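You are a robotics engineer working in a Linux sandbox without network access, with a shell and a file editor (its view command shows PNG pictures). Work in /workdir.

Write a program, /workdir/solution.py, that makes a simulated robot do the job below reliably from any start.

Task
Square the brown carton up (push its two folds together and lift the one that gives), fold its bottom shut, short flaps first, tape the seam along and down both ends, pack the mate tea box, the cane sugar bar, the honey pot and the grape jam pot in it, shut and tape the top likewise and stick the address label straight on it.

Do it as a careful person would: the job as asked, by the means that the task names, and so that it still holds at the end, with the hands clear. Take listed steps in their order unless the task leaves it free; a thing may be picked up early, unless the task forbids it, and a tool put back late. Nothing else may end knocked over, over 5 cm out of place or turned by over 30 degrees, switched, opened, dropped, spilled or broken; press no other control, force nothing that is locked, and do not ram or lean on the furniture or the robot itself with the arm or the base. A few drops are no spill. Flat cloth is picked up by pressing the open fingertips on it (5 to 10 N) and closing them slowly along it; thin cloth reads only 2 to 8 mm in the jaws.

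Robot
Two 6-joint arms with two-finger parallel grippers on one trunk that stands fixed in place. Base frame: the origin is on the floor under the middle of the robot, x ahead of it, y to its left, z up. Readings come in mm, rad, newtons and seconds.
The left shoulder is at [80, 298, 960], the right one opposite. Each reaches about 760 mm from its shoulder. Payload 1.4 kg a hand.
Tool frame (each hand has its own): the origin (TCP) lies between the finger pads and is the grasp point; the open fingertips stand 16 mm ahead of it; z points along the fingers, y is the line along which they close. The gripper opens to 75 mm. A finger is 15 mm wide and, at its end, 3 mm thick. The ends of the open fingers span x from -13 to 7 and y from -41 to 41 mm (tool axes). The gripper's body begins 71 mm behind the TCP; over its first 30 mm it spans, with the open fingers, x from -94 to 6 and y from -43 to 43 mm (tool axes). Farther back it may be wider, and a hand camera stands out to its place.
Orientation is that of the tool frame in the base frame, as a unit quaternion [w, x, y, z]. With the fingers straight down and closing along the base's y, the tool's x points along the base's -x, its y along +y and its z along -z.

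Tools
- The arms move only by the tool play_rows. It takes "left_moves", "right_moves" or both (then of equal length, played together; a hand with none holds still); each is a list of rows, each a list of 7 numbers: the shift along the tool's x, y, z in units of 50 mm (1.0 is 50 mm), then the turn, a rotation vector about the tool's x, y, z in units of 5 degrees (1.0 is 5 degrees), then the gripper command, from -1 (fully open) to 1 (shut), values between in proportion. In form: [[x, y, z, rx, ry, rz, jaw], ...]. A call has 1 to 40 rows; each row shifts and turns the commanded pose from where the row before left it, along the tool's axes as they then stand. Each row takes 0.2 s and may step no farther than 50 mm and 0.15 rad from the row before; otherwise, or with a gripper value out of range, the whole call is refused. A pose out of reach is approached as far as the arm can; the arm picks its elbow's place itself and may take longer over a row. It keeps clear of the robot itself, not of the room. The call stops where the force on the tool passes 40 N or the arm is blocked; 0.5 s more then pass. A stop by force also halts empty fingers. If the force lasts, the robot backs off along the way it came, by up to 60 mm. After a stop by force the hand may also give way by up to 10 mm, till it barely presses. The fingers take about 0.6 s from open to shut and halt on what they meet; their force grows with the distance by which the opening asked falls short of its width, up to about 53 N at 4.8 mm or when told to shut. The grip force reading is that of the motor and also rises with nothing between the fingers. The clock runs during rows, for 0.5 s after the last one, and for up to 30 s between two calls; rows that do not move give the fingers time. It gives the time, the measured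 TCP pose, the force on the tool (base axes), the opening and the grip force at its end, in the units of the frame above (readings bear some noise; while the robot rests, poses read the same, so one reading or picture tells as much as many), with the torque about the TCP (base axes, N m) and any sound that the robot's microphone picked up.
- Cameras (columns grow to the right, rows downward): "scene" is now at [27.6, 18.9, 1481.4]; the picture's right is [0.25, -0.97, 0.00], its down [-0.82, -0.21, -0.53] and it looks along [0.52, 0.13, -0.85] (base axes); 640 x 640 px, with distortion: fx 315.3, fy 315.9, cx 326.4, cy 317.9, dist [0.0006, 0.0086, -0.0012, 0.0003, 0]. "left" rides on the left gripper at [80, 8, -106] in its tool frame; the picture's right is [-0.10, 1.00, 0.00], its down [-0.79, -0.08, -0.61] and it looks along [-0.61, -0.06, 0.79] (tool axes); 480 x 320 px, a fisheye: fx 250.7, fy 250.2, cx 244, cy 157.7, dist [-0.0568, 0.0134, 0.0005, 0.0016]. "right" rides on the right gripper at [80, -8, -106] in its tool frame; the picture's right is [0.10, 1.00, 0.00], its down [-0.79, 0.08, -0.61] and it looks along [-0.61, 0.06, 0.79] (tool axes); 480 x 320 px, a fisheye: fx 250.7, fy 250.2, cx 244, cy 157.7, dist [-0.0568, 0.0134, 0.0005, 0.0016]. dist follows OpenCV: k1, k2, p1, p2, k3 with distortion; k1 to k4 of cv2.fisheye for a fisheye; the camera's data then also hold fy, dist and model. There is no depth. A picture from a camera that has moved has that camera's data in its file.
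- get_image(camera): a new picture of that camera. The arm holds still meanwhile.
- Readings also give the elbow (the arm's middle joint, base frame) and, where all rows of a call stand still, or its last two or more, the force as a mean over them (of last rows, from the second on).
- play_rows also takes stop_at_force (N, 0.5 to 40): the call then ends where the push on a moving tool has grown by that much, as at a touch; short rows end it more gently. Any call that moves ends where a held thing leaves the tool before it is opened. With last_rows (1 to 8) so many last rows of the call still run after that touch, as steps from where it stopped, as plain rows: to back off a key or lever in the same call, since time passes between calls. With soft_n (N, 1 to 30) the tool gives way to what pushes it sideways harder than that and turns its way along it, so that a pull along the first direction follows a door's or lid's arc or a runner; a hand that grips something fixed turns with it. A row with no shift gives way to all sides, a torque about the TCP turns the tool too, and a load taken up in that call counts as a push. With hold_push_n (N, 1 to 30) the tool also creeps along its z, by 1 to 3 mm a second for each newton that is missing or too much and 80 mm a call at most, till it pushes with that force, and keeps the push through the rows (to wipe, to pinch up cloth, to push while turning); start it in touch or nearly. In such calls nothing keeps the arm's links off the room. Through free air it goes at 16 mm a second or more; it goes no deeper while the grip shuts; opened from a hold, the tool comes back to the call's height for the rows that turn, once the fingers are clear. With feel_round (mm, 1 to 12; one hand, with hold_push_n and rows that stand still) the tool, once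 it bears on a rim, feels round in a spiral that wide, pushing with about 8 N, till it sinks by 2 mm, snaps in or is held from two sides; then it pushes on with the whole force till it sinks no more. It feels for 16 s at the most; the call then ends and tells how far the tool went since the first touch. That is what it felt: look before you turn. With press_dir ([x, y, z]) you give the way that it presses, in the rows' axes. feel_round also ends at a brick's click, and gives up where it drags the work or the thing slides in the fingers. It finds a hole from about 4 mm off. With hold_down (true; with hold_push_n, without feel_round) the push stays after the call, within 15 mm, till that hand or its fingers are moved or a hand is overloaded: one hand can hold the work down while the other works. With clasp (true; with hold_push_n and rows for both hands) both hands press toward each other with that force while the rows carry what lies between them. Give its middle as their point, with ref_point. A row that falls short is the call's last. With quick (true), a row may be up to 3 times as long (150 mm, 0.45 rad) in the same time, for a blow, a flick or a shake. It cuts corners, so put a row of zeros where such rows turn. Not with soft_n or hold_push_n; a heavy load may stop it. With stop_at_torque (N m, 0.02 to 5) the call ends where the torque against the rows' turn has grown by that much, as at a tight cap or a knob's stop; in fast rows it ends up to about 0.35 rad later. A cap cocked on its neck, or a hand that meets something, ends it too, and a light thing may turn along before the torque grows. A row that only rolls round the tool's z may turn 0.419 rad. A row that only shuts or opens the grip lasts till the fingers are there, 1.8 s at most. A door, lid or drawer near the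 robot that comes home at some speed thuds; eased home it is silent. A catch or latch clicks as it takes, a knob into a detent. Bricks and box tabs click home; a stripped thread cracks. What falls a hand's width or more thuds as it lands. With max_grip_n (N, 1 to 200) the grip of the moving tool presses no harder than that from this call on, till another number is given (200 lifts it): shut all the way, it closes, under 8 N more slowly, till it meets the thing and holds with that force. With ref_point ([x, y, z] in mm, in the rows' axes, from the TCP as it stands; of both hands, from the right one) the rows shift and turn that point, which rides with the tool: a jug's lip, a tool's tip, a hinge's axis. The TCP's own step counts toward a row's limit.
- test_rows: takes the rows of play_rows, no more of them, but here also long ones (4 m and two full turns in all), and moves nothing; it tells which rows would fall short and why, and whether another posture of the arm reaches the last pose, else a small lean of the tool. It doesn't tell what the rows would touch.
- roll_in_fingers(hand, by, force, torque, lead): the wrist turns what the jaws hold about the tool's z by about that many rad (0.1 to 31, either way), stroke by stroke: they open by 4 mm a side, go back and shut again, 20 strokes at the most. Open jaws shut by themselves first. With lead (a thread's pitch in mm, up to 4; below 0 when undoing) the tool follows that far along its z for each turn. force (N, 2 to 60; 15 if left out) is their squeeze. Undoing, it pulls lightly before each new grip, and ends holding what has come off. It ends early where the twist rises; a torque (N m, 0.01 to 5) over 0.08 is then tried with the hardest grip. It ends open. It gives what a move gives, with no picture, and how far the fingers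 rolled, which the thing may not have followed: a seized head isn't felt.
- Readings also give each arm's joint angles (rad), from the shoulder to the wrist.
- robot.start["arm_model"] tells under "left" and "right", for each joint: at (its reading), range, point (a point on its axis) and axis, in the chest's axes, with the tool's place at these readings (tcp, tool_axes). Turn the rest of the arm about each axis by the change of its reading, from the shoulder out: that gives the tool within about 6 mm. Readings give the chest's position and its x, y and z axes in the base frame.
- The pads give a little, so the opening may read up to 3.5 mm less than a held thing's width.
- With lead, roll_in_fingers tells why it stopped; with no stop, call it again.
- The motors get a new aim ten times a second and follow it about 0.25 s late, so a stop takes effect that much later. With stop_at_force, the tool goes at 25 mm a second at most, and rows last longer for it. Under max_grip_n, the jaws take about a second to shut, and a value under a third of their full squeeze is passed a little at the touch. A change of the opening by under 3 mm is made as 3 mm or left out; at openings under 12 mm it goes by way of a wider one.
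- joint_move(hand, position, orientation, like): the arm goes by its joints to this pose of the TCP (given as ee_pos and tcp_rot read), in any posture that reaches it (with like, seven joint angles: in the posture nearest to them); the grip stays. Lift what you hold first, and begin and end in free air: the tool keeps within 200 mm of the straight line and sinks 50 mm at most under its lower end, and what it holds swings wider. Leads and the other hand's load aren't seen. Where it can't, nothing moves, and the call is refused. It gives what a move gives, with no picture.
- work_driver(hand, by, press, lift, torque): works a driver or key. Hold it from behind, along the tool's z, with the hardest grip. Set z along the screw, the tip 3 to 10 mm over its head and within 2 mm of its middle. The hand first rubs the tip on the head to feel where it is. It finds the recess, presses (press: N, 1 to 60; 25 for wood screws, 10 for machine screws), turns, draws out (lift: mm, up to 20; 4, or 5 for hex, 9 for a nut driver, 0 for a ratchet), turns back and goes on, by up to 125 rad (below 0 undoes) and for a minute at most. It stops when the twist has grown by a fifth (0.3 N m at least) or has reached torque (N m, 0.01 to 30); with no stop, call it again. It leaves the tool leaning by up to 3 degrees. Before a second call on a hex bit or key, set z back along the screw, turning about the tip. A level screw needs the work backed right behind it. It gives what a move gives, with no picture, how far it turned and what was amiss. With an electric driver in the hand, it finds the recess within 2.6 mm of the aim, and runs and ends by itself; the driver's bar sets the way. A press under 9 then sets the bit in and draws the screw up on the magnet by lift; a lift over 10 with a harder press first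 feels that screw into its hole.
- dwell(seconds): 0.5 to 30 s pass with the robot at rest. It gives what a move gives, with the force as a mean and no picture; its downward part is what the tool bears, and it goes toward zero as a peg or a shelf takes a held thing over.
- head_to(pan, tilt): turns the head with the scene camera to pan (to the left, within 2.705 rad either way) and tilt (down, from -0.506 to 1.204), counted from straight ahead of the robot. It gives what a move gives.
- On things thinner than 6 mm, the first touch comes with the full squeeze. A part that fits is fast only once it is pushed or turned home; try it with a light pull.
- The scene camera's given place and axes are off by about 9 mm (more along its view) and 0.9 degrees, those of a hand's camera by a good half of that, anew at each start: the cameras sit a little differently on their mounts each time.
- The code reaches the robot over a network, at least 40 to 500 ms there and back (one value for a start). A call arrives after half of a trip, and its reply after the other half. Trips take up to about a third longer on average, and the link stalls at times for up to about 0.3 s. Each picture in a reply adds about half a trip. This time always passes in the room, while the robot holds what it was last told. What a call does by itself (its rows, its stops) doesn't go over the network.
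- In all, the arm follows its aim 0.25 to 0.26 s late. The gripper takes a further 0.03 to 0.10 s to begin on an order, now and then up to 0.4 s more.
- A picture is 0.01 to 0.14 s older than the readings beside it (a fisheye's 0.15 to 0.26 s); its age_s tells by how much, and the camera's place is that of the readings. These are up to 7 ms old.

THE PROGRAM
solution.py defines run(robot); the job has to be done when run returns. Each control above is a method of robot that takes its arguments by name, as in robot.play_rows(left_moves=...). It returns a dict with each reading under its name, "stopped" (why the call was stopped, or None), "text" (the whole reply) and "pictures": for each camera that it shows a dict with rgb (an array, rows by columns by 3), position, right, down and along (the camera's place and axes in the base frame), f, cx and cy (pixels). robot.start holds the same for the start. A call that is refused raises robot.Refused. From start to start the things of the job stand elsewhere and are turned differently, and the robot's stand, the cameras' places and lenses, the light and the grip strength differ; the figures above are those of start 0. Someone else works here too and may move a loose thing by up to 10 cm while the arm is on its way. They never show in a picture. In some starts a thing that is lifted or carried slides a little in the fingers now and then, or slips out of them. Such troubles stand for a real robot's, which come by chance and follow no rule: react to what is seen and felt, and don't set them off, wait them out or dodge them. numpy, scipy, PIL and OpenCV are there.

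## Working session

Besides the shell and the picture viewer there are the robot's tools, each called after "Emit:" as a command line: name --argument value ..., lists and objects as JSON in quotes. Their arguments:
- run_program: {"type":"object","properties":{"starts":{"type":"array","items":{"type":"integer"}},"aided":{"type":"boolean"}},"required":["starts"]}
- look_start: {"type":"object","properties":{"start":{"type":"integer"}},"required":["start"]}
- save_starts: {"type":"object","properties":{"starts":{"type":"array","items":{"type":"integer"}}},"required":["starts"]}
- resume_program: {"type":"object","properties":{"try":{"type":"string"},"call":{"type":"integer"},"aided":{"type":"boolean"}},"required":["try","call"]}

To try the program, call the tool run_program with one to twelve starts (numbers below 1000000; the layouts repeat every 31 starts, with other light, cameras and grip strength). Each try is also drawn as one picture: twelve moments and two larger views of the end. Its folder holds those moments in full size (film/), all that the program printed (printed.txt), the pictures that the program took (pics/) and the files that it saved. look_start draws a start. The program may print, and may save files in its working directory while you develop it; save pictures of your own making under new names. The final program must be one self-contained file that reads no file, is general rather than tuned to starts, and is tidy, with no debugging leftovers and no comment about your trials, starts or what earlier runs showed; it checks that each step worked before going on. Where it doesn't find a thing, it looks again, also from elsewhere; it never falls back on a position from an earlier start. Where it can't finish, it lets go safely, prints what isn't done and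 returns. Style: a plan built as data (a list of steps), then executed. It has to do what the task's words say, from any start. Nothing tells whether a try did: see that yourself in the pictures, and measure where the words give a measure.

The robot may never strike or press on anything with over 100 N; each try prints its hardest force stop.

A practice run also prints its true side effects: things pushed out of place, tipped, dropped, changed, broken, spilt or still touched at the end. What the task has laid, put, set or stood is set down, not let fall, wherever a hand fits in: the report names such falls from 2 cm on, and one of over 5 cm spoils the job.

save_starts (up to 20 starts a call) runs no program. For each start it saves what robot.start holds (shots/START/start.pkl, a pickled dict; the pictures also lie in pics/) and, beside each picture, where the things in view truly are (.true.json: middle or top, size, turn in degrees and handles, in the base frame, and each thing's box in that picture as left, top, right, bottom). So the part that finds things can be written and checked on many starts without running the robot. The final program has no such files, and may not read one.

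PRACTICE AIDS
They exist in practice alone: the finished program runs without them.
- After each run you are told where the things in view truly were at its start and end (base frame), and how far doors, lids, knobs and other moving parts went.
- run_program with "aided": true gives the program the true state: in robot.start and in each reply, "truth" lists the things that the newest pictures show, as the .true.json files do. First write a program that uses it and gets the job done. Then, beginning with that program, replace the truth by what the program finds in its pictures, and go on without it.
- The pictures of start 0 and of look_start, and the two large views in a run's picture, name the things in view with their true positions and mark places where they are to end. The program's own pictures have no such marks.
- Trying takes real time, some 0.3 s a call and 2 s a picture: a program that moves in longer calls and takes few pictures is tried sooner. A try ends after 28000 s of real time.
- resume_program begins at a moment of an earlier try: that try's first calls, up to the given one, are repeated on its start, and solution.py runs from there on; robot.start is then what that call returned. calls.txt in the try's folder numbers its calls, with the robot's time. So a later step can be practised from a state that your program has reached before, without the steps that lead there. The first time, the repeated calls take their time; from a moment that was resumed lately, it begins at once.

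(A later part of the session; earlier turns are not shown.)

```bash
cd /workdir; cat src/50_vision.py src/55_eyes.py
```

```text
# ---------------------------------------------------------------- finding things in pictures
# A tone is log(red / green), log(blue / green) and log(green), counted from the table's own colour.

TONES = {"table": ((0, 0, -0.25), (0.1, 0.12, 0.8)), "card": ((0.33, -0.12, -0.45), (0.13, 0.15, 0.7)),
         "white": ((0.16, 0.17, 0.3), (0.11, 0.13, 0.4)), "sugar": ((0.19, 0.04, 0.2), (0.1, 0.12, 0.28)),
         "jam": ((0.72, 0.9, -1.0), (0.3, 0.35, 0.6)), "honey": ((0.24, -0.6, 0.17), (0.13, 0.25, 0.3)),
         "tea": ((-0.3, -0.38, -0.3), (0.19, 0.24, 0.6)), "red": ((1.25, 0.15, -1.0), (0.5, 0.3, 0.7)),
         "dark": ((0.15, 0.22, -1.9), (0.25, 0.3, 0.8))}


def sample(image, pixels):
    """The picture's values at these pixels, not a number outside it."""
    flat = np.ascontiguousarray(pixels, np.float32).reshape(-1, 1, 2)
    parts = [cv2.remap(image, part, None, cv2.INTER_LINEAR, borderValue=[np.nan] * 4)
             for part in np.array_split(flat, len(flat) // 30000 + 1)]
    return np.concatenate(parts).reshape(pixels.shape[:-1] + image.shape[2:])


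def tones_of(view, balls):
    """The picture's tones, not a number where these spheres hide the room."""
    light = np.log(cv2.GaussianBlur(view.rgb.astype(np.float32), (0, 0), 0.6) + 4)
    tones = np.dstack([light[..., 0] - light[..., 1], light[..., 2] - light[..., 1], light[..., 1]])
    top = sample(tones, view.project(np.column_stack(grid(range(380, 740, 12), range(-520, 520, 12), [TABLE]))))
    green = top[(top[:, 0] < -0.04) & (top[:, 1] < -0.04) & (top[:, 2] > 4.3)]
    tones -= np.median(green, axis=0) if len(green) > 30 else vec(-0.17, -0.18, 5.14)
    hidden = np.zeros(tones.shape[:2], np.uint8)
    for part in balls:
        for ray, pixel, radius in zip(part.centres - view.position, view.project(part.centres), part.radii):
            if ray @ view.axes[:, 2] > radius + 15:
                cv2.circle(hidden, pixel.astype(int).tolist(), int(view.focal[0] * (radius + 4) / norm(ray)) + 3, 1, -1)
    tones[hidden > 0] = np.nan
    return tones


def likeness(tones, name):
    """From 0 to 1, how much each pixel has this colour."""
    middle, spread = TONES[name]
    return 1 / (1 + (((tones - np.float32(middle)) / np.float32(spread)) ** 2).sum(-1) ** 3)


def line(a, b, inside, step=8):
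    """Edge points: rows of a point, the edge's direction and a direction to its inside."""
    count = max(1, int(norm(b - a) / step))
    points = a + (b - a) * ((np.arange(count) + 0.5) / count)[:, None]
    return np.stack([points, np.tile(unit(b - a), (count, 1)), unit(inside - points)], 1)


def rim(corners, step=8):
    return np.vstack([line(a, b, np.mean(corners, 0), step) for a, b in zip(corners, np.roll(corners, -1, 0))])


def disc(middle, radius):
    return rim(middle + heading(np.arange(0, 360, 15)) * radius)


def oblong(middle, length, width):
    return rim(middle + np.array([(1, 1, 0), (-1, 1, 0), (-1, -1, 0), (1, -1, 0)]) * vec(length, width, 0) / 2)


def block(middle, size, eye):
    """The edges that bound a cuboid as it is seen from the eye."""
    half, edges = vec(*size) / 2, []
    for k, a, b in zip(*grid(range(3), (-1, 1), (-1, 1))):
        along, u, v = np.roll(np.eye(3), -int(k), 0)
        point = middle + (a * u + b * v) * half
        if a * u @ (eye - point) * (b * v @ (eye - point)) < 0:
            edges.append(line(point - along * half, point + along * half, middle))
    return np.vstack(edges)


def placed(edges, pose):
    """Edges moved to a pose on the table: x, y and yaw."""
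    moved = edges @ rot_z(pose[2]).T
    moved[:, 0, :2] += pose[:2]
    return moved


def across(view, edges):
    """Where edge points lie in the picture, and the picture's direction out of the edge."""
    at, ahead, inside = view.project(np.stack([edges[:, 0] + shift for shift in (0, edges[:, 1], edges[:, 2])]))
    out = unit((ahead - at)[:, ::-1] * vec(1, -1) + 1e-9)
    return at, out * np.where((out * (inside - at)).sum(-1) > 0, -1, 1)[:, None]


def steps_found(image, at, out, reach):
    """Across each edge point, how far off the picture's value falls most, and by how much."""
    offsets = np.arange(-reach - 1.5, reach + 1.6, 0.5)
    profile = sample(image, at[:, None] + out[:, None] * offsets[:, None])
    fall = profile[:, :-4] - profile[:, 4:]
    fall = np.nan_to_num(norm(fall) if fall.ndim == 3 else fall)
    best = (fall * np.exp(-0.5 * (offsets[2:-2] / reach) ** 2))[:, 1:-1].argmax(1) + 1
    before, peak, after = (fall[np.arange(len(at)), best + k] for k in (-1, 0, 1))
    nudge = np.clip(0.25 * (after - before) / np.maximum(2 * peak - before - after, 1e-3), -0.25, 0.25)
    return offsets[2:-2][best] + nudge, peak


def refine(model, start, spread, reaches, usable=None, first=None):
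    """Fits numbers so that a model's edges lie on those in the pictures; also gives the trust in each point.

    model(numbers) lists (view, image, edges); usable(numbers) may give a weight for each edge point."""
    numbers, spread = np.array(start if first is None else first, float), np.asarray(spread, float)
    for reach in reaches:
        found = []
        for view, image, edges in model(numbers):
            at, out = across(view, edges)
            offset, strength = steps_found(image, at, out, reach)
            found.append((at + out * offset[:, None], out, np.clip(strength * 4 - 0.6, 0, 1)))
        target, out, weight = map(np.concatenate, zip(*found))
        weight = weight * (usable(numbers) if usable else 1)

        def miss(trial):
            return ((np.vstack([view.project(edges[:, 0]) for view, _, edges in model(trial)]) - target) * out).sum(-1)

        now, change = miss(numbers), np.zeros(len(numbers))
        slope = np.column_stack([(miss(numbers + step) - now) * 50 for step in np.diag(spread / 50)])
        for _ in range(6):
            trust = weight / (1 + ((now + slope @ change) / (0.6 + reach / 4)) ** 2) ** 2
            change = -np.linalg.solve(slope.T * trust @ slope / 2 + np.eye(len(numbers)),
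                                      slope.T * trust @ now / 2 + (numbers - start) / spread)
        numbers = numbers + change * spread
    return numbers, trust


class Look:
    """How a thing looks: its colour, that round it, its size and its edges for an eye in its own frame."""

    def __init__(self, colour, ground, size, edges, turns=(0, 180), solid=False):
        self.colour, self.ground, self.size, self.edges, self.turns, self.solid = colour, ground, size, edges, turns, solid

    def image(self, view):
        return 1 - likeness(view.tones, self.ground) if self.solid else likeness(view.tones, self.colour)

    def outline(self, view, pose):
        return self.edges((view.position - vec(*pose[:2], 0)) @ rot_z(pose[2]))

    def spots(self, view, low, high):
        """The places within these bounds where a patch of the thing's colour and size stands out most, and how much."""
        x, y = np.meshgrid(*[np.arange(a - 60, b + 60, 4.0) for a, b in zip(low, high)])
        tones = sample(view.tones, view.project(np.dstack([x, y, np.full(x.shape, TABLE + self.size[2])])))
        colour, ground = (np.nan_to_num(likeness(tones, name)) for name in (self.colour, self.ground))
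        inner, outer = int(self.size[1] / 4), int(self.size[0] / 4) + 12
        excess = np.maximum(0, cv2.blur(colour, (outer, outer)) - self.size[0] * self.size[1] / (4 * outer) ** 2)
        apart = np.clip((cv2.blur(ground, (outer, outer)) - 2 * excess) / 0.2, 0, 1)
        score, x, y = (image[15:-15, 15:-15] for image in (cv2.blur(colour, (inner, inner)) * apart, x, y))
        spots = []
        while len(spots) < 3 and (not spots or score.max() > max(0.15, spots[0][1] / 2)):
            best = np.unravel_index(score.argmax(), score.shape)
            spots.append((vec(x[best], y[best]), score[best]))
            score = score * (np.hypot(x - x[best], y - y[best]) > self.size[1])
        return spots

    def fit(self, view, middle):
        """The thing's pose about this place, and how much of its outline shows there (0 to 1)."""
        image, options = self.image(view), []
        shifts = np.column_stack(grid(*[np.linspace(-1, 1, 15) * (12 + self.size[1] / 6)] * 2, [0]))
        centre = vec(*middle, TABLE + self.size[2])
        moves = view.project(centre + shifts) - view.project(centre)
        for yaw in np.arange(*self.turns, 900 / self.size[0]):
            at, out = across(view, placed(self.outline(view, (*middle, yaw)), (*middle, yaw)))
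            fall = sum(sample(image, at - out * d + moves[:, None]) - sample(image, at + out * d + moves[:, None])
                       for d in (1.5, 3.5))
            scores = np.nan_to_num(fall).mean(1)
            options.append((scores.max(), vec(*middle + shifts[scores.argmax(), :2], yaw)))
        pose = max(options, key=lambda option: option[0])[1]
        edges = self.outline(view, pose)
        pose, trust = refine(lambda pose: [(view, image, placed(edges, pose))], pose, (10, 10, 10), (5, 3, 2))
        return pose, trust.mean()

    def find(self, view, low, high):
        """The thing's likeliest pose within these bounds, and how well it shows there (0 to 1)."""
        fits = [(*self.fit(view, middle), score) for middle, score in self.spots(view, low, high)]
        pose, shown, score = max(fits, key=lambda fit: fit[1] * (0.5 + fit[2]))
        return pose, shown * min(1, score / 0.4)

    def confirm(self, view, pose):
        """The thing's pose in a close view, if it is still about where it was, and how much of its outline shows.

        The hand's shadow falls on it there, so only its hue counts."""
        hue, edges = np.float32(TONES[self.colour][0][:2]), self.outline(view, pose)
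        image = np.clip(view.tones[..., :2] @ hue / (hue @ hue) * 2.5 - 0.75, 0, 1)
        image = cv2.morphologyEx(np.nan_to_num(image), cv2.MORPH_CLOSE, np.ones((9, 9))) + 0 * image
        pose, _ = refine(lambda pose: [(view, image, placed(edges, pose))], pose, (6, 6, 5), (16, 12, 8, 5, 3))
        at, out = across(view, placed(edges, pose))
        falls = sample(image, at - out * 3.5) - sample(image, at + out * 3.5)
        return pose, np.nansum(falls) / max(12, np.isfinite(falls).sum())


def box_look(colour):
    size = GOODS[colour]
    return Look(colour, "table", size, lambda eye: block(Z * (TABLE + size[2] / 2), size, eye), solid=True)


def pot_look(colour):
    return Look(colour, "table", GOODS[colour], lambda eye: disc(Z * (TABLE + 45), 25.5), turns=(0, 1))


def flat_edges(eye):
    """The flat carton's outline: that of its lower layer toward the eye, and that of its upper layer elsewhere."""
    edges = []
    for side in (1, -1):
        long, short = side * eye[1] > 126, side * eye[0] > 186
        height = 1 if short else 11 + 2 * side
        ends = [((-180, 126.5), (32, 126.5), 0), ((40, 126.5), (180, 126.5), 9)] if long else [
            ((-180, 126.5), (-40, 126.5), 4), ((-30, 126.5), (180, 126.5), 13)]
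        ends += [((side * x, a), (side * x, b), height) for x, a, b in ((183, -120, -56), (186, -46, 46), (183, 56, 120))]
        edges += [line(vec(a[0], a[1] * side, TABLE + z), vec(b[0], b[1] * side, TABLE + z), Z * TABLE) for a, b, z in ends]
    return np.vstack(edges)


LOOKS = {"flat": Look("card", "table", (370, 251, 11), flat_edges),
         "tea": box_look("tea"), "sugar": box_look("sugar"),
         "honey": pot_look("honey"), "jam": pot_look("jam"),
         "label": Look("white", "dark", (114, 76, 75), lambda eye: oblong(Z * (TABLE + 75), 114, 76), turns=(-85, 85)),
         "gun": Look("red", "table", (72, 72, 57), lambda eye: np.vstack(
             [disc(Z * (TABLE + 57), 36), block(vec(-121, -30.5, TABLE + 29), (118, 19, 36), eye)]), turns=(0, 360))}
STUCK_LABEL = Look("white", "card", (114, 76, 107), lambda eye: oblong(Z * (TABLE + 107), 114, 76))
WORK_AREA = ((290, -620), (730, 580))


def find_things(view, names, carton=None):
    """The poses of those of the named things that show in the view, beside the carton."""
    if carton:
        view.tones[cv2.dilate(silhouette(view, carton.boxes()), np.ones((7, 7))) > 0] = np.nan
    sights = {name: LOOKS[name].find(view, *WORK_AREA) for name in LOOKS if name in names}
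    return {name: pose for name, (pose, shown) in sights.items() if shown > 0.3}


def find_table(view):
    """The near edge and the two sides of the table's top."""
    x, y = np.meshgrid(np.arange(150, 900, 4.0), np.arange(-900, 900, 4.0), indexing="ij")
    green = likeness(sample(view.tones, view.project(np.dstack([x, y, np.full(x.shape, TABLE)]))), "table") > 0.5
    sides = y[0, green.sum(0) > 25]
    return x[green.sum(1) > 60, 0].min(), sides.min(), sides.max()


def find_leaflet(view):
    """The middle of the foot of the biggest white thing behind the work, and its yaw."""
    behind = np.zeros(view.rgb.shape[:2], np.uint8)
    corners = np.column_stack(grid((600, 1150), (-550, 500), (TABLE, TABLE + 280)))
    cv2.fillConvexPoly(behind, cv2.convexHull(view.project(corners).astype(np.int32)), 1)
    _, labels, stats, _ = cv2.connectedComponentsWithStats(behind * (likeness(view.tones, "white") > 0.6))
    pixels = np.argwhere(labels == 1 + stats[1:, cv2.CC_STAT_AREA].argmax())[:, ::-1]
    left, right = view.at_height(pixels[(pixels @ np.array([(-0.6, 0.6), (1, 1)])).argmax(0)], TABLE)
    return vec(*(left + right)[:2] / 2, bearing(left - right) - 90)


def right_way_round(view, pose):
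    """The flat carton's pose, turned half round if the slots between its flaps show there."""
    slots = np.stack(np.broadcast_arrays(np.arange(-39, -26, 2), np.r_[-115:-55:8, 60:120:8][:, None], 12), -1)
    poses = [pose, vec(*pose[:2], wrap(pose[2] + 180))]
    return min(poses, key=lambda pose: np.nanmean(sample(view.tones, view.project(
        slots @ rot_z(pose[2]).T + vec(*pose[:2], TABLE)))[..., 2].min(-1)))


PANEL_CORNERS = np.array([(0, 1, 1), (0, -1, 1), (0, -1, -1), (0, 1, -1)])


def panel_corners(boxes):
    return np.array([box.centre + PANEL_CORNERS * box.half @ box.axes.T for box in boxes])


def panel_edges(boxes):
    corners, parts = panel_corners(boxes), np.linspace(0.06, 0.94, 12)[:, None, None, None]
    along = np.roll(corners, -1, 1) - corners
    points = corners + along * parts
    return np.stack(np.broadcast_arrays(points, unit(along), unit(corners.mean(1, keepdims=True) - points)), -2).reshape(-1, 3, 3)


def in_sight(eye, points, boxes):
    """Which of the points no panel hides."""
    seen = np.ones(len(points), bool)
    for box in boxes:
        start, way = (points - box.centre) @ box.axes, unit(eye - points) @ box.axes
        far = -start[:, 0] / np.where(abs(way[:, 0]) > 1e-6, way[:, 0], 1e-6)
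        seen &= (far < 5) | (np.abs(start + way * far[:, None]) > box.half + 2)[:, 1:].any(1)
    return seen


def silhouette(view, boxes):
    mask = np.zeros(view.rgb.shape[:2], np.uint8)
    for corners in view.project(panel_corners(boxes)):
        cv2.fillConvexPoly(mask, np.rint(corners * 16).astype(np.int32), 1, shift=4)
    return mask


def fit_carton(view, expected):
    """Fits the carton's place, corner and upper flaps; gives the evidence, how much of it looks like card, and the fit."""
    upright, prone = np.abs(expected.axes[2, :0:-1]) > 0.7
    firm = expected.is_taped()
    cover = np.nan_to_num(likeness(view.tones, "card") - likeness(view.tones, "table") - likeness(view.tones, "white") / 2)
    shades = view.tones * np.float32((3, 2, 1.5))

    def state(numbers):
        x, y, turn, corner, *upper = numbers
        height = TABLE + CARD / 2 + np.sin(corner * DEG) * WIDTH / 2 if prone else expected.centre[2]
        return expected.but(centre=vec(x, y, height), axes=rot_z(turn) @ expected.axes, corner=corner, upper=upper)

    def best_shift(numbers):
        carton = state(numbers)
        mask = silhouette(view, carton.boxes())
        left, top, wide, high = cv2.boundingRect(mask)
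        window = np.pad(cover, 45)[top:top + high + 90, left:left + wide + 90]
        _, score, _, at = cv2.minMaxLoc(cv2.matchTemplate(window, np.float32(mask[top:top + high, left:left + wide]), cv2.TM_CCORR))
        return score, np.r_[view.at_height(view.project(carton.centre) + at - 45, carton.centre[2])[:2], numbers[2:]]

    def evidence(numbers):
        boxes = state(numbers).boxes()
        edges = panel_edges(boxes)
        at, out = across(view, edges[in_sight(view.position, edges[:, 0], boxes)])
        crowd = np.exp(-((at[:, None] - at) ** 2).sum(-1) / 12).sum(1)
        strength = np.minimum(steps_found(shades, at, out, 1)[1], 0.45) - 0.22
        surprise = np.minimum(np.abs(numbers[4:] - expected.upper) / 40, 1).sum()
        return (strength / crowd).sum() * 2 + (cover * silhouette(view, boxes)).sum() / 25 - surprise

    def scan(numbers, index, values):
        return max((np.r_[numbers[:index], value, numbers[index + 1:]] for value in values), key=evidence)

    def visible(numbers):
        boxes = state(numbers).boxes()
        return in_sight(view.position, panel_edges(boxes)[:, 0], boxes)

    def settled(numbers, reaches):
        return refine(lambda numbers: [(view, shades, panel_edges(state(numbers).boxes()))], numbers,
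                      [8, 8, 5, 0.1 if firm else 5] + [8 if upright else 0.5] * 4, reaches, visible)[0]

    numbers = vec(*expected.centre[:2], 0, expected.corner, *expected.upper)
    corners = np.r_[2, 15:121:12] - numbers[3] if prone else np.arange(-30, 31, 10)
    for turns, corners in ((range(-40, 41, 8), corners), (range(-6, 7, 2), np.arange(-6, 7, 3))):
        corners = [90] if firm else numbers[3] + corners
        numbers = max((best_shift(np.r_[numbers[:2], numbers[2] + turn, max(2, corner), numbers[4:]])
                       for turn in turns for corner in corners), key=lambda option: option[0])[1]
    numbers = settled(numbers, (5, 3))
    for index in range(4, 8) if upright else ():
        numbers = scan(numbers, index, range(-16, 101, 4))
    numbers = settled(numbers, (4, 3, 2))
    carton = state(np.r_[numbers[:3], max(2, numbers[3]), numbers[4:]])
    inside = view.tones[silhouette(view, carton.boxes()) > 0]
    return evidence(numbers), 1 - np.nanmean(likeness(inside, "table") + likeness(inside, "white")) * 4, carton


# ---------------------------------------------------------------- looking

HEAD_PANS, HEAD_TILT = (0.0, 0.25, -0.25), 1.05
SURVEY_POSTURES = {
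    "left": ((17, 24, 118, 16, -58, -52), (-21, 47, 64, 65, -61, -36), (-46, 45, 58, 68, 25, -91),
             (-15, 38, 67, 73, 1, 6), (-57, 51, 64, 68, 34, 101), (0, -29, 156, 15, -17, 106)),
    "right": ((-22, 24, 109, 51, 55, 92), (31, -16, 149, -14, 28, 105), (53, 19, 98, 62, -31, 51),
              (18, 29, 86, 48, -4, -35), (34, 41, 70, 78, -12, -100), (75, 32, 104, 30, -64, -98))}
CAMERA_SPREAD = {"scene": vec(7, 6, 9, 0.55, 0.55, 0.55), **dict.fromkeys(HANDS, vec(4.5, 3.5, 6, 0.3, 0.3, 0.3))}
JOINT_SPREAD, VIEW_SPREAD = vec(0.45, 0.35, 0.5, 2.7, 1.8, 2.5), vec(1.2, 1.2, 1.2, 0.2, 0.2, 0.2)
LANDMARKS = ("flat", "honey", "jam", "label", "tea", "sugar")


class Eyes:
    """Takes pictures and knows how far off the cameras sit on their mounts."""

    def __init__(self, arms):
        self.arms, self.errors, self.mounts = arms, {camera: np.zeros(6) for camera in CAMERA_SPREAD}, {}
        for hand in HANDS:
            view, (point, axes) = View(arms.reply["pictures"][hand]), forward(hand, arms.read(hand))
            self.mounts[hand] = axes.T @ (view.position - point), axes.T @ view.axes

    def corrected(self, view):
        if view.camera == "scene":
            return view.moved(self.errors["scene"])
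        point, axes = forward(view.camera, view.joints + misreading(view.camera, view.joints))
        other, (place, attitude), error = copy.copy(view), self.mounts[view.camera], self.errors[view.camera]
        other.position, other.axes = point + axes @ (place + error[:3]), axes @ from_rotvec(error[3:] * DEG) @ attitude
        return other

    def raw(self, camera):
        view = View(self.arms.call("get_image", camera=camera)["pictures"][camera])
        view.camera = camera
        if camera in HANDS:
            axes = view.axes @ self.mounts[camera][1].T
            view.joints = inverse(camera, view.position + SHIFT[camera] - axes @ self.mounts[camera][0], axes, at=0)[0]
        view.tones = tones_of(self.corrected(view), [self.arms.balls(hand) for hand in HANDS])
        view.shades = np.where(np.isnan(view.tones), np.nan, view.rgb / 100).astype(np.float32)
        return view

    def look(self, camera="scene"):
        return self.corrected(self.raw(camera))

    def calibrate(self, views, poses):
        """Finds the joints' offsets and the cameras' errors with which all views agree on where the things are."""
        def model(numbers):
            sixes, places = numbers[:-3 * len(poses)].reshape(-1, 6), numbers[-3 * len(poses):].reshape(-1, 3)
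            self.errors = dict(zip(CAMERA_SPREAD, sixes))
            for hand, offset in zip(HANDS, sixes[3:]):
                set_offset(hand, offset * DEG)
            seen = [self.corrected(view).moved(change) for view, change in zip(views, [np.zeros(6), *sixes[5:]])]
            return [(seen[k], image, placed(edges, places[n])) for k, n, image, edges in sights]

        spread = np.concatenate([*CAMERA_SPREAD.values(), *[JOINT_SPREAD] * 2, *[VIEW_SPREAD] * (len(views) - 1)])
        numbers = start = np.r_[spread * 0, np.ravel(list(poses.values()))]
        for rough, reaches in ((True, (32, 22, 14, 9, 6, 4)), (False, (3, 2))):
            sights = [(k, n, LOOKS[name].image(view) if rough else view.shades, LOOKS[name].outline(view, pose))
                      for k, view in enumerate(views) for n, (name, pose) in enumerate(poses.items())
                      if name == "flat" or not np.isnan(sample(view.tones, view.project(vec(*pose[:2], TABLE)))).any()]
            numbers, trust = refine(model, start, np.r_[spread, (40, 40, 5) * len(poses)], reaches, first=numbers)
        model(numbers)
        return trust.mean()

    def carton(self, guesses):
        """The carton as the likeliest of the guesses has it, about where that stands or else where most card shows."""
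        view = self.look()
        middle = LOOKS["flat"].spots(view, *WORK_AREA)[0][0]
        elsewhere = [guess.but(centre=vec(*middle, guess.centre[2]), axes=rot_z(turn) @ guess.axes)
                     for guess in guesses for turn in (0, 65, -65)]
        for tries in (guesses, elsewhere):
            _, shown, carton = max((fit_carton(view, guess) for guess in tries), key=lambda fit: fit[0])
            if shown > 0.6:
                return carton
        raise Trouble("the carton is not to be seen as it should stand")
```

```bash
cd /workdir; cat src/60_plans.py src/64_goods_plans.py src/66_label_plans.py
```

```text
# ---------------------------------------------------------------- ways of handling the carton

FLOOR = [Box((750, 0, TABLE - 40), (940, 1500, 80), work=TIPS)]
UNKNOWN_ROOM = [Box((750, 0, TABLE), (940, 1500, 160)), Box((900, 0, 870), (440, 1000, 280))]


def effort(paths):
    return sum(path.strain + path.cost for path in paths)


def easiest(paths):
    return min(((effort([path]), path) for path in paths), key=lambda plan: plan[0])


def tight(gap, roomy=25):
    """The strain of a carried thing that passes another at this distance."""
    return strain(90, gap, roomy)


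def vantage_path(hand, mount, spot, obstacles):
    """A posture from which the hand's camera, at its place and attitude on the hand, looks down on a spot."""
    sight, (head, tilt) = mount[1][:, 2], grid(range(-180, 180, 20), (0, 15, 30))
    axes = pointing(head, tilt) @ from_rotvec(unit(np.cross(sight, Z)) * np.arccos(sight[2]))
    return Path(hand, [(vec(*spot, TABLE) - axes @ sight * 330, axes, obstacles, tilt / 30)], FULL_OPENING, mount[0])


def hands_for(first, second):
    """Which of two places each hand takes: the left one takes that which lies farther to the left."""
    return dict(zip(HANDS, (0, 1) if first[1] > second[1] else (1, 0)))


def pinch_station(carton, index, obstacles, tilts, places, away=0, skip=(), ways=(0.5,)):
    """The station of a hand that pinches an upper flap, or that stands `away` from it, ready to slide on."""
    tilt, roll, place, way = grid(tilts, (0, 180), places, ways)
    hinge, along, normal = carton.flap(index, carton.upper[index])
    edge = np.cross(normal, along)
    axes = np.column_stack([edge, normal, along]) @ pointing(0, tilt, 0, roll)
    return (hinge + along * 50 + edge * place[:, None] + unit(along - (along + axes[:, :, 2]) * way[:, None]) * away, axes,
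            obstacles + carton.boxes(skip=skip), abs(tilt) / 200 + abs(place) / 200)


def pinch_stations(cartons, index, obstacles, tilts, places, ways=(0.5,)):
    """Stations for a hand that slides on to an upper flap, holds it through these states and slides off it."""
    return [pinch_station(carton, index, obstacles, tilts, places, away, ways=ways)
            for carton, away in [(cartons[0], 52)] + [(carton, 0) for carton in cartons] + [(cartons[-1], 52)]]


def nudging_path(states, spot, inward, obstacles):
    """The shut fingertips come down beside the flat carton and push its edge through these states."""
    tilt, lean, roll = grid(range(-15, 46, 15), range(-45, 46, 15), range(0, 360, 90))
    stations = []
    for carton, gap, high in [(states[0], 12, 80), (states[0], 12, 0), *[(state, 0, 0) for state in states], (states[-1], 12, 40)]:
        push = carton.axes @ inward
        axes, point = pointing(bearing(push), tilt, lean, roll), vec(*carton.place(*spot)[:2], TABLE + 2 + high) - push * gap
        stations.append((touching(point, -push, axes), axes, FLOOR + obstacles + carton.boxes(work=range(12), by=FINGERS),
                         abs(tilt - 10) / 40 + abs(lean) / 60))
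    return *easiest(Path(hand, stations, rigid=True, roomy=12) for hand in HANDS), states


def nudging_plan(flat, things):
    """The push that brings the flat carton nearest to a place with room for the hands at both folds."""
    def poorness(carton):
        beside = carton.place(np.outer((-1, 1), (205, 240, 290)), vec(20, 60, 110))
        room = min((thing.distance(beside) - vec(20, 40, 55)).min() for thing in things)
        return (np.maximum(0, 1 - room / 30) ** 2 * 3 + things.crowding(carton, 25, 90)
                + (wrap(bearing(carton.axes[:, 0]) + 82) / 25) ** 2 + (norm(carton.centre[:2] - vec(480, -20)) / 120) ** 2)

    pushes = [(vec(x, 0, 126 * side), -Z * side) for x in (-160, -120, -80, 0, 80, 120, 160) for side in (1, -1)]
    pushes += [(vec(186 * side, 0, z), -X * side) for z in (-100, -35, 0, 35, 100) for side in (1, -1)]
    options, least = [], min(10, flat.room(things) - 2)
    for spot, inward in pushes:
        states = nudged(flat, spot, inward)
        for count, state in enumerate(states[1:], 2):
            if state.room(things) < least:
                break
            options.append((poorness(state), states[:count], spot, inward))
    options.sort(key=lambda option: option[0])
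    return cheapest((nudging_path(*option[1:], things) for option in options), 5, 40)


SQUARING = (2, 2, 2, 24, 45, 62, 76, 90, 106, 85, 65, 50)


def squaring_paths(flat, obstacles):
    """The left hand stops the first fold while the right one lifts the second and pushes it over."""
    along, yaw = flat.axes[:, 0], bearing(flat.axes[:, 0])
    front = flat.wall(3)[0] - along * 8
    states = [lying(front, yaw, corner) for corner in np.maximum(SQUARING, flat.corner)]
    lean, roll, more = grid(range(-45, 46, 15), (90, 270), (-20, -10, 0, 10))
    dislike = abs(lean) / 100 + abs(more) / 20
    options = []
    for offset in (0, -30, 30):
        stations = {hand: [] for hand in HANDS}
        for step, carton in enumerate(states):
            gap, high = {0: (20, 75), 1: (20, 0), len(states) - 1: (22, 12)}.get(step, (0, 0))
            aside, lower = carton.axes[:, 2] * offset + Z * high, 14 * min(1, carton.corner / 90) ** 2
            first = front - along * (LENGTH / 2 + 3 + 1.5 * high * (step > 0)) + aside
            second = carton.wall(0)[0] + carton.axes @ heading(carton.corner) * (WIDTH / 2 - lower) + aside + Z
            second += along * (gap + max(0, lower * np.cos(carton.corner * DEG)))
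            panels = lying(front, yaw, min(carton.corner, 85)).boxes(work=range(12), by=FINGERS)
            stations["left"].append((first, pointing(yaw, 34 + more, lean, roll), FLOOR + obstacles + panels, dislike))
            stations["right"].append((second, pointing(yaw + 180, 30 - carton.corner / 12 + more, lean, roll),
                                      FLOOR + obstacles + carton.boxes(work=range(12), by=FINGERS), dislike))
        paths = {"left": Path("left", stations["left"], roomy=14, rigid=True)}
        paths["right"] = Path("right", [(point, axes, near + [paths["left"].balls(2)], dislike)
                                        for point, axes, near, dislike in stations["right"]], roomy=14)
        options.append((effort(paths.values()) + abs(offset) / 100, paths))
    return *min(options, key=lambda option: option[0]), states


def carrying_path(tube, goal, obstacles, flaps, above):
    """One hand pinches one of these flaps and carries the carton to its goal."""
    states = carried(tube, goal.but(corner=tube.corner), above)
    options = []
    for index in flaps:
        places = range(-90, 91, 30) if index > 1 else (-50, -25, 0, 25, 50)
        stations = pinch_stations(states, index, FLOOR + obstacles, range(-90, 91, 10), places, (0.45, 0.95))
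        options += [Path(hand, stations, 36, rigid=True, roomy=14) for hand in HANDS]
    cost, path = easiest(options)
    return cost + tight(min(carton.room(obstacles) for carton in states[2:]) + 3), path, states


def facing_flaps(carton, pair):
    """The short (0) or long (1) flap that each hand works on."""
    return {hand: 2 * pair + k for hand, k in hands_for(carton.wall(2 * pair)[0], carton.wall(2 * pair + 1)[0]).items()}


def shaping_paths(states, obstacles):
    """Each hand pinches a short flap, and together they take the carton through these states."""
    flaps = facing_flaps(states[-1], 0)
    stations = {hand: pinch_stations(states, flaps[hand], FLOOR + obstacles, range(-60, 61, 15), (-48, -24, 0, 24, 48))
                for hand in HANDS}
    paths = pair_paths(stations, opening=36, rigid=True, roomy=16)
    return effort(paths.values()) + tight(min(carton.room(obstacles) for carton in states[1:]) + 3), paths, states


def clasping_paths(first, goal, obstacles):
    """Both hands press the pad of one finger on a long wall near its end, and swing the carton on to its end."""
    spot = vec(87 * goal.axes[2, 0], 0, -16)
    states, stations = tumbled(first, goal, spot, 68), {}
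    slant, swing, roll, part = grid((40, 47, 54), range(-90, 1, 10), (90, 270), (0.7, 0.85, 1))
    stops = [(first, 35), (first, 12)] + [(state, 0) for state in states] + [(goal, 12), (goal, 35)]
    for hand, index in facing_flaps(goal, 1).items():
        stations[hand] = []
        for carton, gap in stops:
            middle, normal, _ = carton.wall(index)
            turn = crosswise(carton) * (swing + part * min(np.arccos(min(1, -carton.axes[2, 2])) / DEG, 68))[:, None]
            axes = from_rotvec(turn * DEG) @ pointing(bearing(-normal), slant, 0, roll)
            inward = axes[:, :, 1] * -np.sign(axes[:, :, 1] @ normal)[:, None]
            point = middle + carton.axes @ spot + normal * (CARD / 2 + gap) + inward * FULL_OPENING / 2
            stations[hand].append((point, axes, FLOOR + obstacles + carton.boxes(work=[index], by=8), abs(slant - 50) / 30 + (1 - part) * 3))
    paths = pair_paths(stations, opening=FULL_OPENING, rigid=True, roomy=14, stride=50)
    return effort(paths.values()) + tight(min(carton.room(obstacles) for carton in states[1:]) + 3), paths, states


def quarter_turned(carton, x, y, yaw):
    """The carton at this place after a quarter turn that takes its upper side away from the robot."""
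    across = crosswise(carton)
    return carton.but(centre=vec(x, y, 0), axes=rot_z(yaw + 90 - bearing(across)) @ from_rotvec(across * 90 * DEG) @ carton.axes).rested()


def upending_plan(carton, things):
    x, y, _ = carton.centre
    goals = [quarter_turned(carton, *place) for place in zip(*grid((x, x + 15, x + 30), (y, y - 30), (-25, -12, 0)))]
    goals.sort(key=lambda goal: things.crowding(goal, 50, 110) + norm((goal.centre - carton.centre)[:2]) / 100
               + norm(crosswise(goal) - heading(78)))
    return cheapest((clasping_paths(carton, goal, things) for goal in goals), 3, 12)


def righting_path(first, goal, obstacles):
    """One hand pinches the uppermost flap of the carton that stands on its end, and rolls it on to its bottom."""
    index = int(first.axes[2, 0] < 0)
    states = tumbled(first, goal, (first.flap(index, 0)[0] - first.centre) @ first.axes, 36)
    states = [state.folded({index: np.interp(state.axes[2, 2], (0, 0.6, 0.9), (0, -20, 0))}) for state in states]
    stations = pinch_stations(states, index, FLOOR + obstacles, range(-90, 91, 10), (-50, -25, 0, 25, 50), (0.45, 0.95))
    cost, path = easiest(Path(hand, stations, 36, rigid=True, roomy=14) for hand in HANDS)
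    return cost + tight(min(carton.room(obstacles) for carton in states[1:]) + 3), path, states


def righting_plan(carton, things):
    goals = [quarter_turned(carton, *place) for place in zip(*grid(range(440, 541, 20), range(-100, 61, 20), range(-75, -24, 10)))]
    goals.sort(key=lambda goal: things.crowding(goal, 50, 85) + norm((goal.centre - carton.centre)[:2]) / 200
               + crosswise(goal)[1] / 2)
    return cheapest((righting_path(carton, goal, things) for goal in goals), 3, 40)


def slid(first, last):
    """The states of the standing carton as it slides from one place to another."""
    yaw, swing = bearing(first.axes[:, 0]), wrap(bearing(last.axes[:, 0]) - bearing(first.axes[:, 0]), 180)
    steps = int(max(abs(swing) / 18, norm(last.centre - first.centre) / 60, abs(last.corner - first.corner) / 22)) + 2
    return [first.but(centre=first.centre + (last.centre - first.centre) * vec(part, part, 0), axes=rot_z(yaw + swing * part),
                      corner=first.corner + (last.corner - first.corner) * part) for part in np.linspace(0, 1, steps)[1:]]


def short_flap_paths(carton, obstacles):
    """Both hands push the short flaps in, each with the pad of its outer finger, as far as the goods let them."""
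    flaps, stations, deepest = facing_flaps(carton, 0), {}, 124 if carton.is_taped() else 135
    first = min(carton.upper[:2])
    stops = [(first, 100, 14), (first, 58, 12), *[(angle, 58, 2) for angle in np.linspace(first + 15, deepest, 9)],
             (90, 58, 2), (55, 58, 12), (55, 58, 50)]
    tilt, lean, roll = grid(range(-30, 41, 10), range(-30, 31, 10), (90, 270))
    for hand, index in flaps.items():
        inward = -carton.wall(index)[1]
        axes = pointing(bearing(inward), tilt, lean, roll)
        aside = axes[:, :, 1] * np.sign(axes[:, :, 1] @ inward)[:, None] * 22 + carton.wall(3)[1] * 22
        stations[hand] = []
        for angle, out, gap in stops:
            now = carton.folded({0: angle, 1: angle})
            hinge, along, normal = now.flap(index, angle)
            stations[hand].append((hinge + along * out + normal * gap + aside, axes, obstacles + now.boxes(skip=[4 + index]),
                                   (lean / 20) ** 2 * 0.2 + ((tilt - angle / 4) / 20) ** 2 * 0.3))
    paths = pair_paths(stations, opening=44, roomy=25)
    for hand, path in paths.items():
        path.pushing = np.array([loaded(hand, q, -carton.flap(flaps[hand], angle)[2] * (1.5 + angle / 55) * (gap < 5))
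                                 for q, (angle, _, gap) in zip(path.q, stops)])
    return effort(paths.values()), paths


FIRST_FLAP = (0, 0, 15, 30, 42, 50, 60, 68)
SECOND_FLAP = ((0, 30, 0), (0, 8, 0), (3, 0, 4), (12, 0, 7), (25, 0, 7), (40, 0, 6), (55, 0, 6), (70, 0, 6), (85, 0, 6),
               (92, 0, 7))


def long_flap_paths(carton, obstacles):
    """One hand turns the first long flap while the other keeps both short ones down and then pushes the second."""
    turner, helper, first, second = "left", "right", 2, 3
    away, level = carton.wall(second)[1], carton.folded({0: 90, 1: 90})
    begun = [angle * (angle > 8) for angle in carton.upper]
    lean, swing = grid((0, -8, -16), (-10, 0, 10))
    axes = pointing(bearing(-carton.axes[:, 0]) + swing, 46, lean, 180)
    point = carton.place(-63, -swing, HEIGHT / 2 - 10)
    bridge = Path(helper, [(point + away * aside + Z * high, axes, obstacles, abs(lean + 8) / 30 + abs(swing) / 15)
                           for aside, high in ((0, 110), (0, 35), (0, 0), (20, 0), (30, 110))], 10, rigid=True)
    stations = []
    for step, angle in enumerate(np.maximum(FIRST_FLAP, begun[first]), -1):
        near = [bridge.balls(3)] if step < 4 else []
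        near += [level.folded({second: a}).boxes()[4 + second] for a in (20, 40, 60, 80)] * (step == 4)
        now = level.folded({first: angle, second: 90 if step > 4 else begun[second]})
        stations.append(pinch_station(now, first, obstacles + near, range(50, 81, 5), (-95, -85), 52 * (step < 0), [4 + first]))
    turn = Path(turner, stations, 6, rigid=True, roomy=10)
    tilt, lean, roll, place = grid((30, 45, 60), range(-45, 46, 15), range(0, 360, 45), range(-60, 61, 30))
    axes, stations = pointing(bearing(-away), tilt, lean, roll), []
    stops = [(max(angle, begun[second]), gap, force) for angle, gap, force in SECOND_FLAP]
    for angle, gap, _ in stops:
        now = level.folded({first: 50, second: angle})
        hinge, along, normal = now.flap(second, angle)
        point = hinge + along * 62 + normal * (2 + gap) + carton.axes[:, 0] * place[:, None]
        stations.append((touching(point, normal, axes), axes, obstacles + [turn.balls(5)] + now.boxes(work=[4 + second]),
                         (lean / 30) ** 2 * 0.2 + ((tilt - 45) / 20) ** 2 * 0.3 + abs(place) / 200))
    push = Path(helper, stations, 0, rigid=True, roomy=10)
    push.stops = stops
    return effort([bridge, turn, push]), bridge, turn, push


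def cheapest(options, good, tries=99):
    """The first plan that costs no more than `good`, else the best of those tried."""
    best = None
    for _, plan in zip(range(tries), options):
        best = plan if best is None or plan[0] < best[0] else best
        if best[0] <= good:
            break
    return best


def sound(plan, what):
    if plan[0] > 20:
        raise Trouble(f"there is no room or reach to {what}")
    return plan[1:]


def closing_places(things, lower):
    """Places where the flaps can be folded, the best first; `lower` is the angle of the flaps that the carton stands on."""
    places = [standing(x, y, yaw, lower=[lower] * 4) for x, y, yaw in
              zip(*grid(range(430, 506, 15), range(-75, 46, 20), (-68, -76) if lower else (-64, -72)))]
    return sorted(places, key=lambda place: things.crowding(place, 50, 70) + norm(place.centre[:2] - vec(450, -15)) / 60
                  + place.axes[0, 0] * bool(lower))


def standing_path(tube, goal, obstacles, slope):
    """One hand scoops the lying tube's upper flap up till it lines up with the fingers, pinches it and stands the tube up."""
    def edge(carton):
        hinge, along, _ = carton.flap(2, 0)
        return hinge + along * FLAP

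    lifted = pitched(tube, slope)
    states = carried(lifted, goal.but(corner=tube.corner))
    stations = pinch_stations(states, 2, FLOOR + obstacles, range(-70, 71, 10), range(-60, 61, 30))
    scoop = []
    for (point, axes, _, dislike), part, above in zip(stations[:1] + stations[1:2] * 3, (0, 0, 0, 0.4), (14, 14, 26, 26)):
        now = pitched(tube, slope * part)
        scoop.append((point + edge(now) - edge(lifted) + lifted.axes[:, 1] * above, axes,
                      FLOOR + obstacles + now.boxes(skip=[6]), dislike))
    cost, path = easiest(Path(hand, scoop + stations[1:], 56, rigid=True, roomy=14) for hand in HANDS)
    return cost + slope / 20 + tight(min(carton.room(obstacles) for carton in states[2:]) + 3), path, states


def standing_plan(tube, things):
    """Stands the lying tube bottom up, if possible where its flaps can be folded."""
    goals = closing_places(things, 0)[:8:4]
    goals += [goals[0].but(axes=rot_z(bearing(tube.axes[:, 0])))]
    return cheapest((standing_path(tube, goal, things, slope) for goal in goals for slope in (20, 30, 40)), 3.5)
# ---------------------------------------------------------------- ways of handling the goods

PLACES_IN_CARTON = {"tea": (54, 31), "sugar": (58, -32), "honey": (-70, -19), "jam": (-70, 40)}
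GRIP_DEPTH = 18
WORKING_ROOM = Box((520, -10, TABLE), (500, 480, 200))


class Held:
    """One of the goods in a hand whose fingertips are at this point, with these axes."""

    weight = 1.0

    def __init__(self, name, pose, point, axes):
        length, width, height = GOODS[name]
        middles = vec(*pose[:2], TABLE + height / 2) + heading(pose[2]) * np.linspace(-1, 1, 3)[:, None] * (length - width) / 2
        self.balls = np.column_stack([(middles - point) @ axes + TIP, np.full(3, width * 0.62)])
        self.name, self.width, self.centre, self.way_back = name, width, self.balls[1, :3], None

    def is_held(self, opening):
        return self.width - 8 < opening < self.width + 5


def moving_path(name, pose, point, yaw, taking, leaving, high, tilts, leans):
    """A hand's path down to one of the goods, and down from `high` to set it at this point and yaw.

    `taking` and `leaving` are the obstacles at the two places. A box may be taken askew, as it lines up with the pads."""
    length, width, height = GOODS[name]
    grips = (range(0, 360, 30), (-16, -8, 0), [0], [0]) if name in POTS else ((0, 180), [0], (0, 20), range(-18, 19, 9))
    turn, swing, place, askew, half, tilt, lean = grid(*grips, (0, 180), tilts, leans)
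    first, last = rot_z(pose[2] + turn + half), rot_z(yaw) @ rot_x(lean) @ rot_z(half + swing)
    grip, dislike = X * place[:, None] + Z * (height - GRIP_DEPTH), abs(tilt) / 100 + abs(lean) / 30 + place / 100 + abs(askew) / 12
    starts, ends = vec(*pose[:2], TABLE) + np.einsum("kij,kj->ki", first, grip), point + np.einsum("kij,kj->ki", last, grip)
    square, first, last = first @ pointing(0, tilt), first @ pointing(0, tilt, askew), last @ pointing(0, tilt)
    stations = [(starts - first[:, :, 2] * back + Z * z, first, taking, dislike) for back, z in ((70, 15), (35, 8), (0, 0), (0, 70))]
    stations += [(ends + Z * z, last, leaving, dislike) for z in np.linspace(high, 5, 6)]
    cost, path = easiest(Path(hand, stations, width + 12, stride=360, roomy=12, rigid=True) for hand in HANDS)
    pick = path.picks[0]
    return cost, path, Held(name, pose, starts[pick], square[pick]), vec(*point[:2], yaw)


def packing_path(name, pose, carton, things):
    """The path that takes one of the goods to its place in the carton."""
    point = carton.place(*PLACES_IN_CARTON[name], CARD - HEIGHT / 2)
    return moving_path(name, pose, point, bearing(carton.axes[:, 0]), FLOOR + things + carton.boxes(),
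                       FLOOR + things + carton.boxes(work=range(12), by=FINGERS), HEIGHT + FLAP + 20,
                       (-20, 0, 15, 25, 30, 35, 40), range(-10, 11, 5))


def squaring_room(flat, fixtures):
    """The room that the flat carton and the hands at its folds need, and more if it has to be shifted first."""
    axes = rot_z(bearing(flat.axes[:, 0]))
    if squaring_paths(flat, fixtures)[0] > 5:
        return [Can(flat.centre, 270, 200)]
    return [Box(flat.centre, (410, 290, 200), axes), Box(flat.centre, (600, 120, 200), axes)]


def parking_plan(name, pose, things, reserved, carton):
    """Takes one of the goods to a spot outside the reserved room, from which it can be packed in this carton."""
    spots = np.column_stack(grid(np.arange(things.near + 55, 680, 25), np.arange(things.right + 60, things.left - 60, 25), [TABLE]))
    room = np.min([thing.distance(spots + Z * 20) for thing in things + reserved], axis=0) - GOODS[name][0] / 2
    dislike = strain(90, room, 45) + norm(spots[:, :2] - pose[:2]) / 250 + abs(spots[:, 0] - 480) / 400

    def plan(index, turn):
        spot = spots[index]
        yaw = bearing(spot - arm_base(HANDS[int(spot[1] < 0)])) + turn
        cost, *rest = moving_path(name, pose, spot, yaw, FLOOR + things, FLOOR + things, 70, range(-30, 71, 10), [0])
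        return (cost + dislike[index] + (cost < 20 and packing_path(name, vec(*spot[:2], yaw), carton, things)[0] / 2), *rest)

    return cheapest((plan(index, turn) for index in dislike.argsort() for turn in ([0] if name in POTS else (0, -45, 45))), 4, 12)
# ---------------------------------------------------------------- ways of handling the label
# Its stops tell how far the fingertips are behind and above their grip on the label, and their tilt.

FEEDER_TOP, LABEL_ASIDE = TABLE + 75, 28
PEELING = ((54, 11, 78), (22, 2, 78), (0, 0, 78), (0, 9, 78), (4, 26, 78), (19, 46, 78), (40, 71, 78))
STICKING = ((0, 100, 72), (-3, 65, 72), (-3, 45, 72), (-2, 25, 70), (0, 10, 68), (0, 4, 66), (9, 5, 66), (22, 6, 66),
            (42, 15, 66), (50, 60, 66))
DROOPING_LABEL = np.array([(x, 0, z, 30) for x in (-15, 15) for z in (50, 90)], float)


def label_path(pose, carton, obstacles):
    """A hand's path that peels the label off by its free end and lays it on the carton, far end first."""
    swing, roll, less = grid(range(-75, 76, 15), (90, 270), (0, 8, 16, 24))
    grip = np.column_stack([np.full(len(swing), -43), -swing * 0.3, np.zeros(len(swing))])
    dislike, near = (swing / 30) ** 2 + less / 10, obstacles + carton.boxes(work=range(4, 8), by=FINGERS)

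    def stations(middle, yaw, stops, less):
        return [(middle + grip @ rot_z(yaw).T - heading(yaw + swing) * back + Z * high,
                 pointing(yaw + swing, tilt - less, 0, roll), near, dislike) for back, high, tilt in stops]

    both = (stations(vec(*pose[:2], FEEDER_TOP - 1), pose[2], PEELING, less)
            + stations(carton.place(0, LABEL_ASIDE, TOP), bearing(carton.axes[:, 0]), STICKING, 0))
    return easiest(Path(hand, both, 14, stride=360, roomy=10, rigid=True) for hand in HANDS)


def wiping_path(pose, carton, obstacles):
    """The shut fingertips stroke the label along its length, lane by lane."""
    tilt, roll = grid((0, 15, 30, 45), (90, 270))
    axes, near = pointing(pose[2], tilt, 0, roll), obstacles + carton.boxes(work=range(4, 8))
    stations = [(vec(*pose[:2], carton.centre[2] + TOP + high) + rot_z(pose[2]) @ vec(x, y, 0), axes, near, abs(tilt - 15) / 30)
                for y in (-9, 9, 27, -27) for x, high in ((48, 16), (48, 0), (-52, 0), (-52, 16))]
    return easiest(Path(hand, stations, 0, roomy=10, rigid=True) for hand in HANDS)
```

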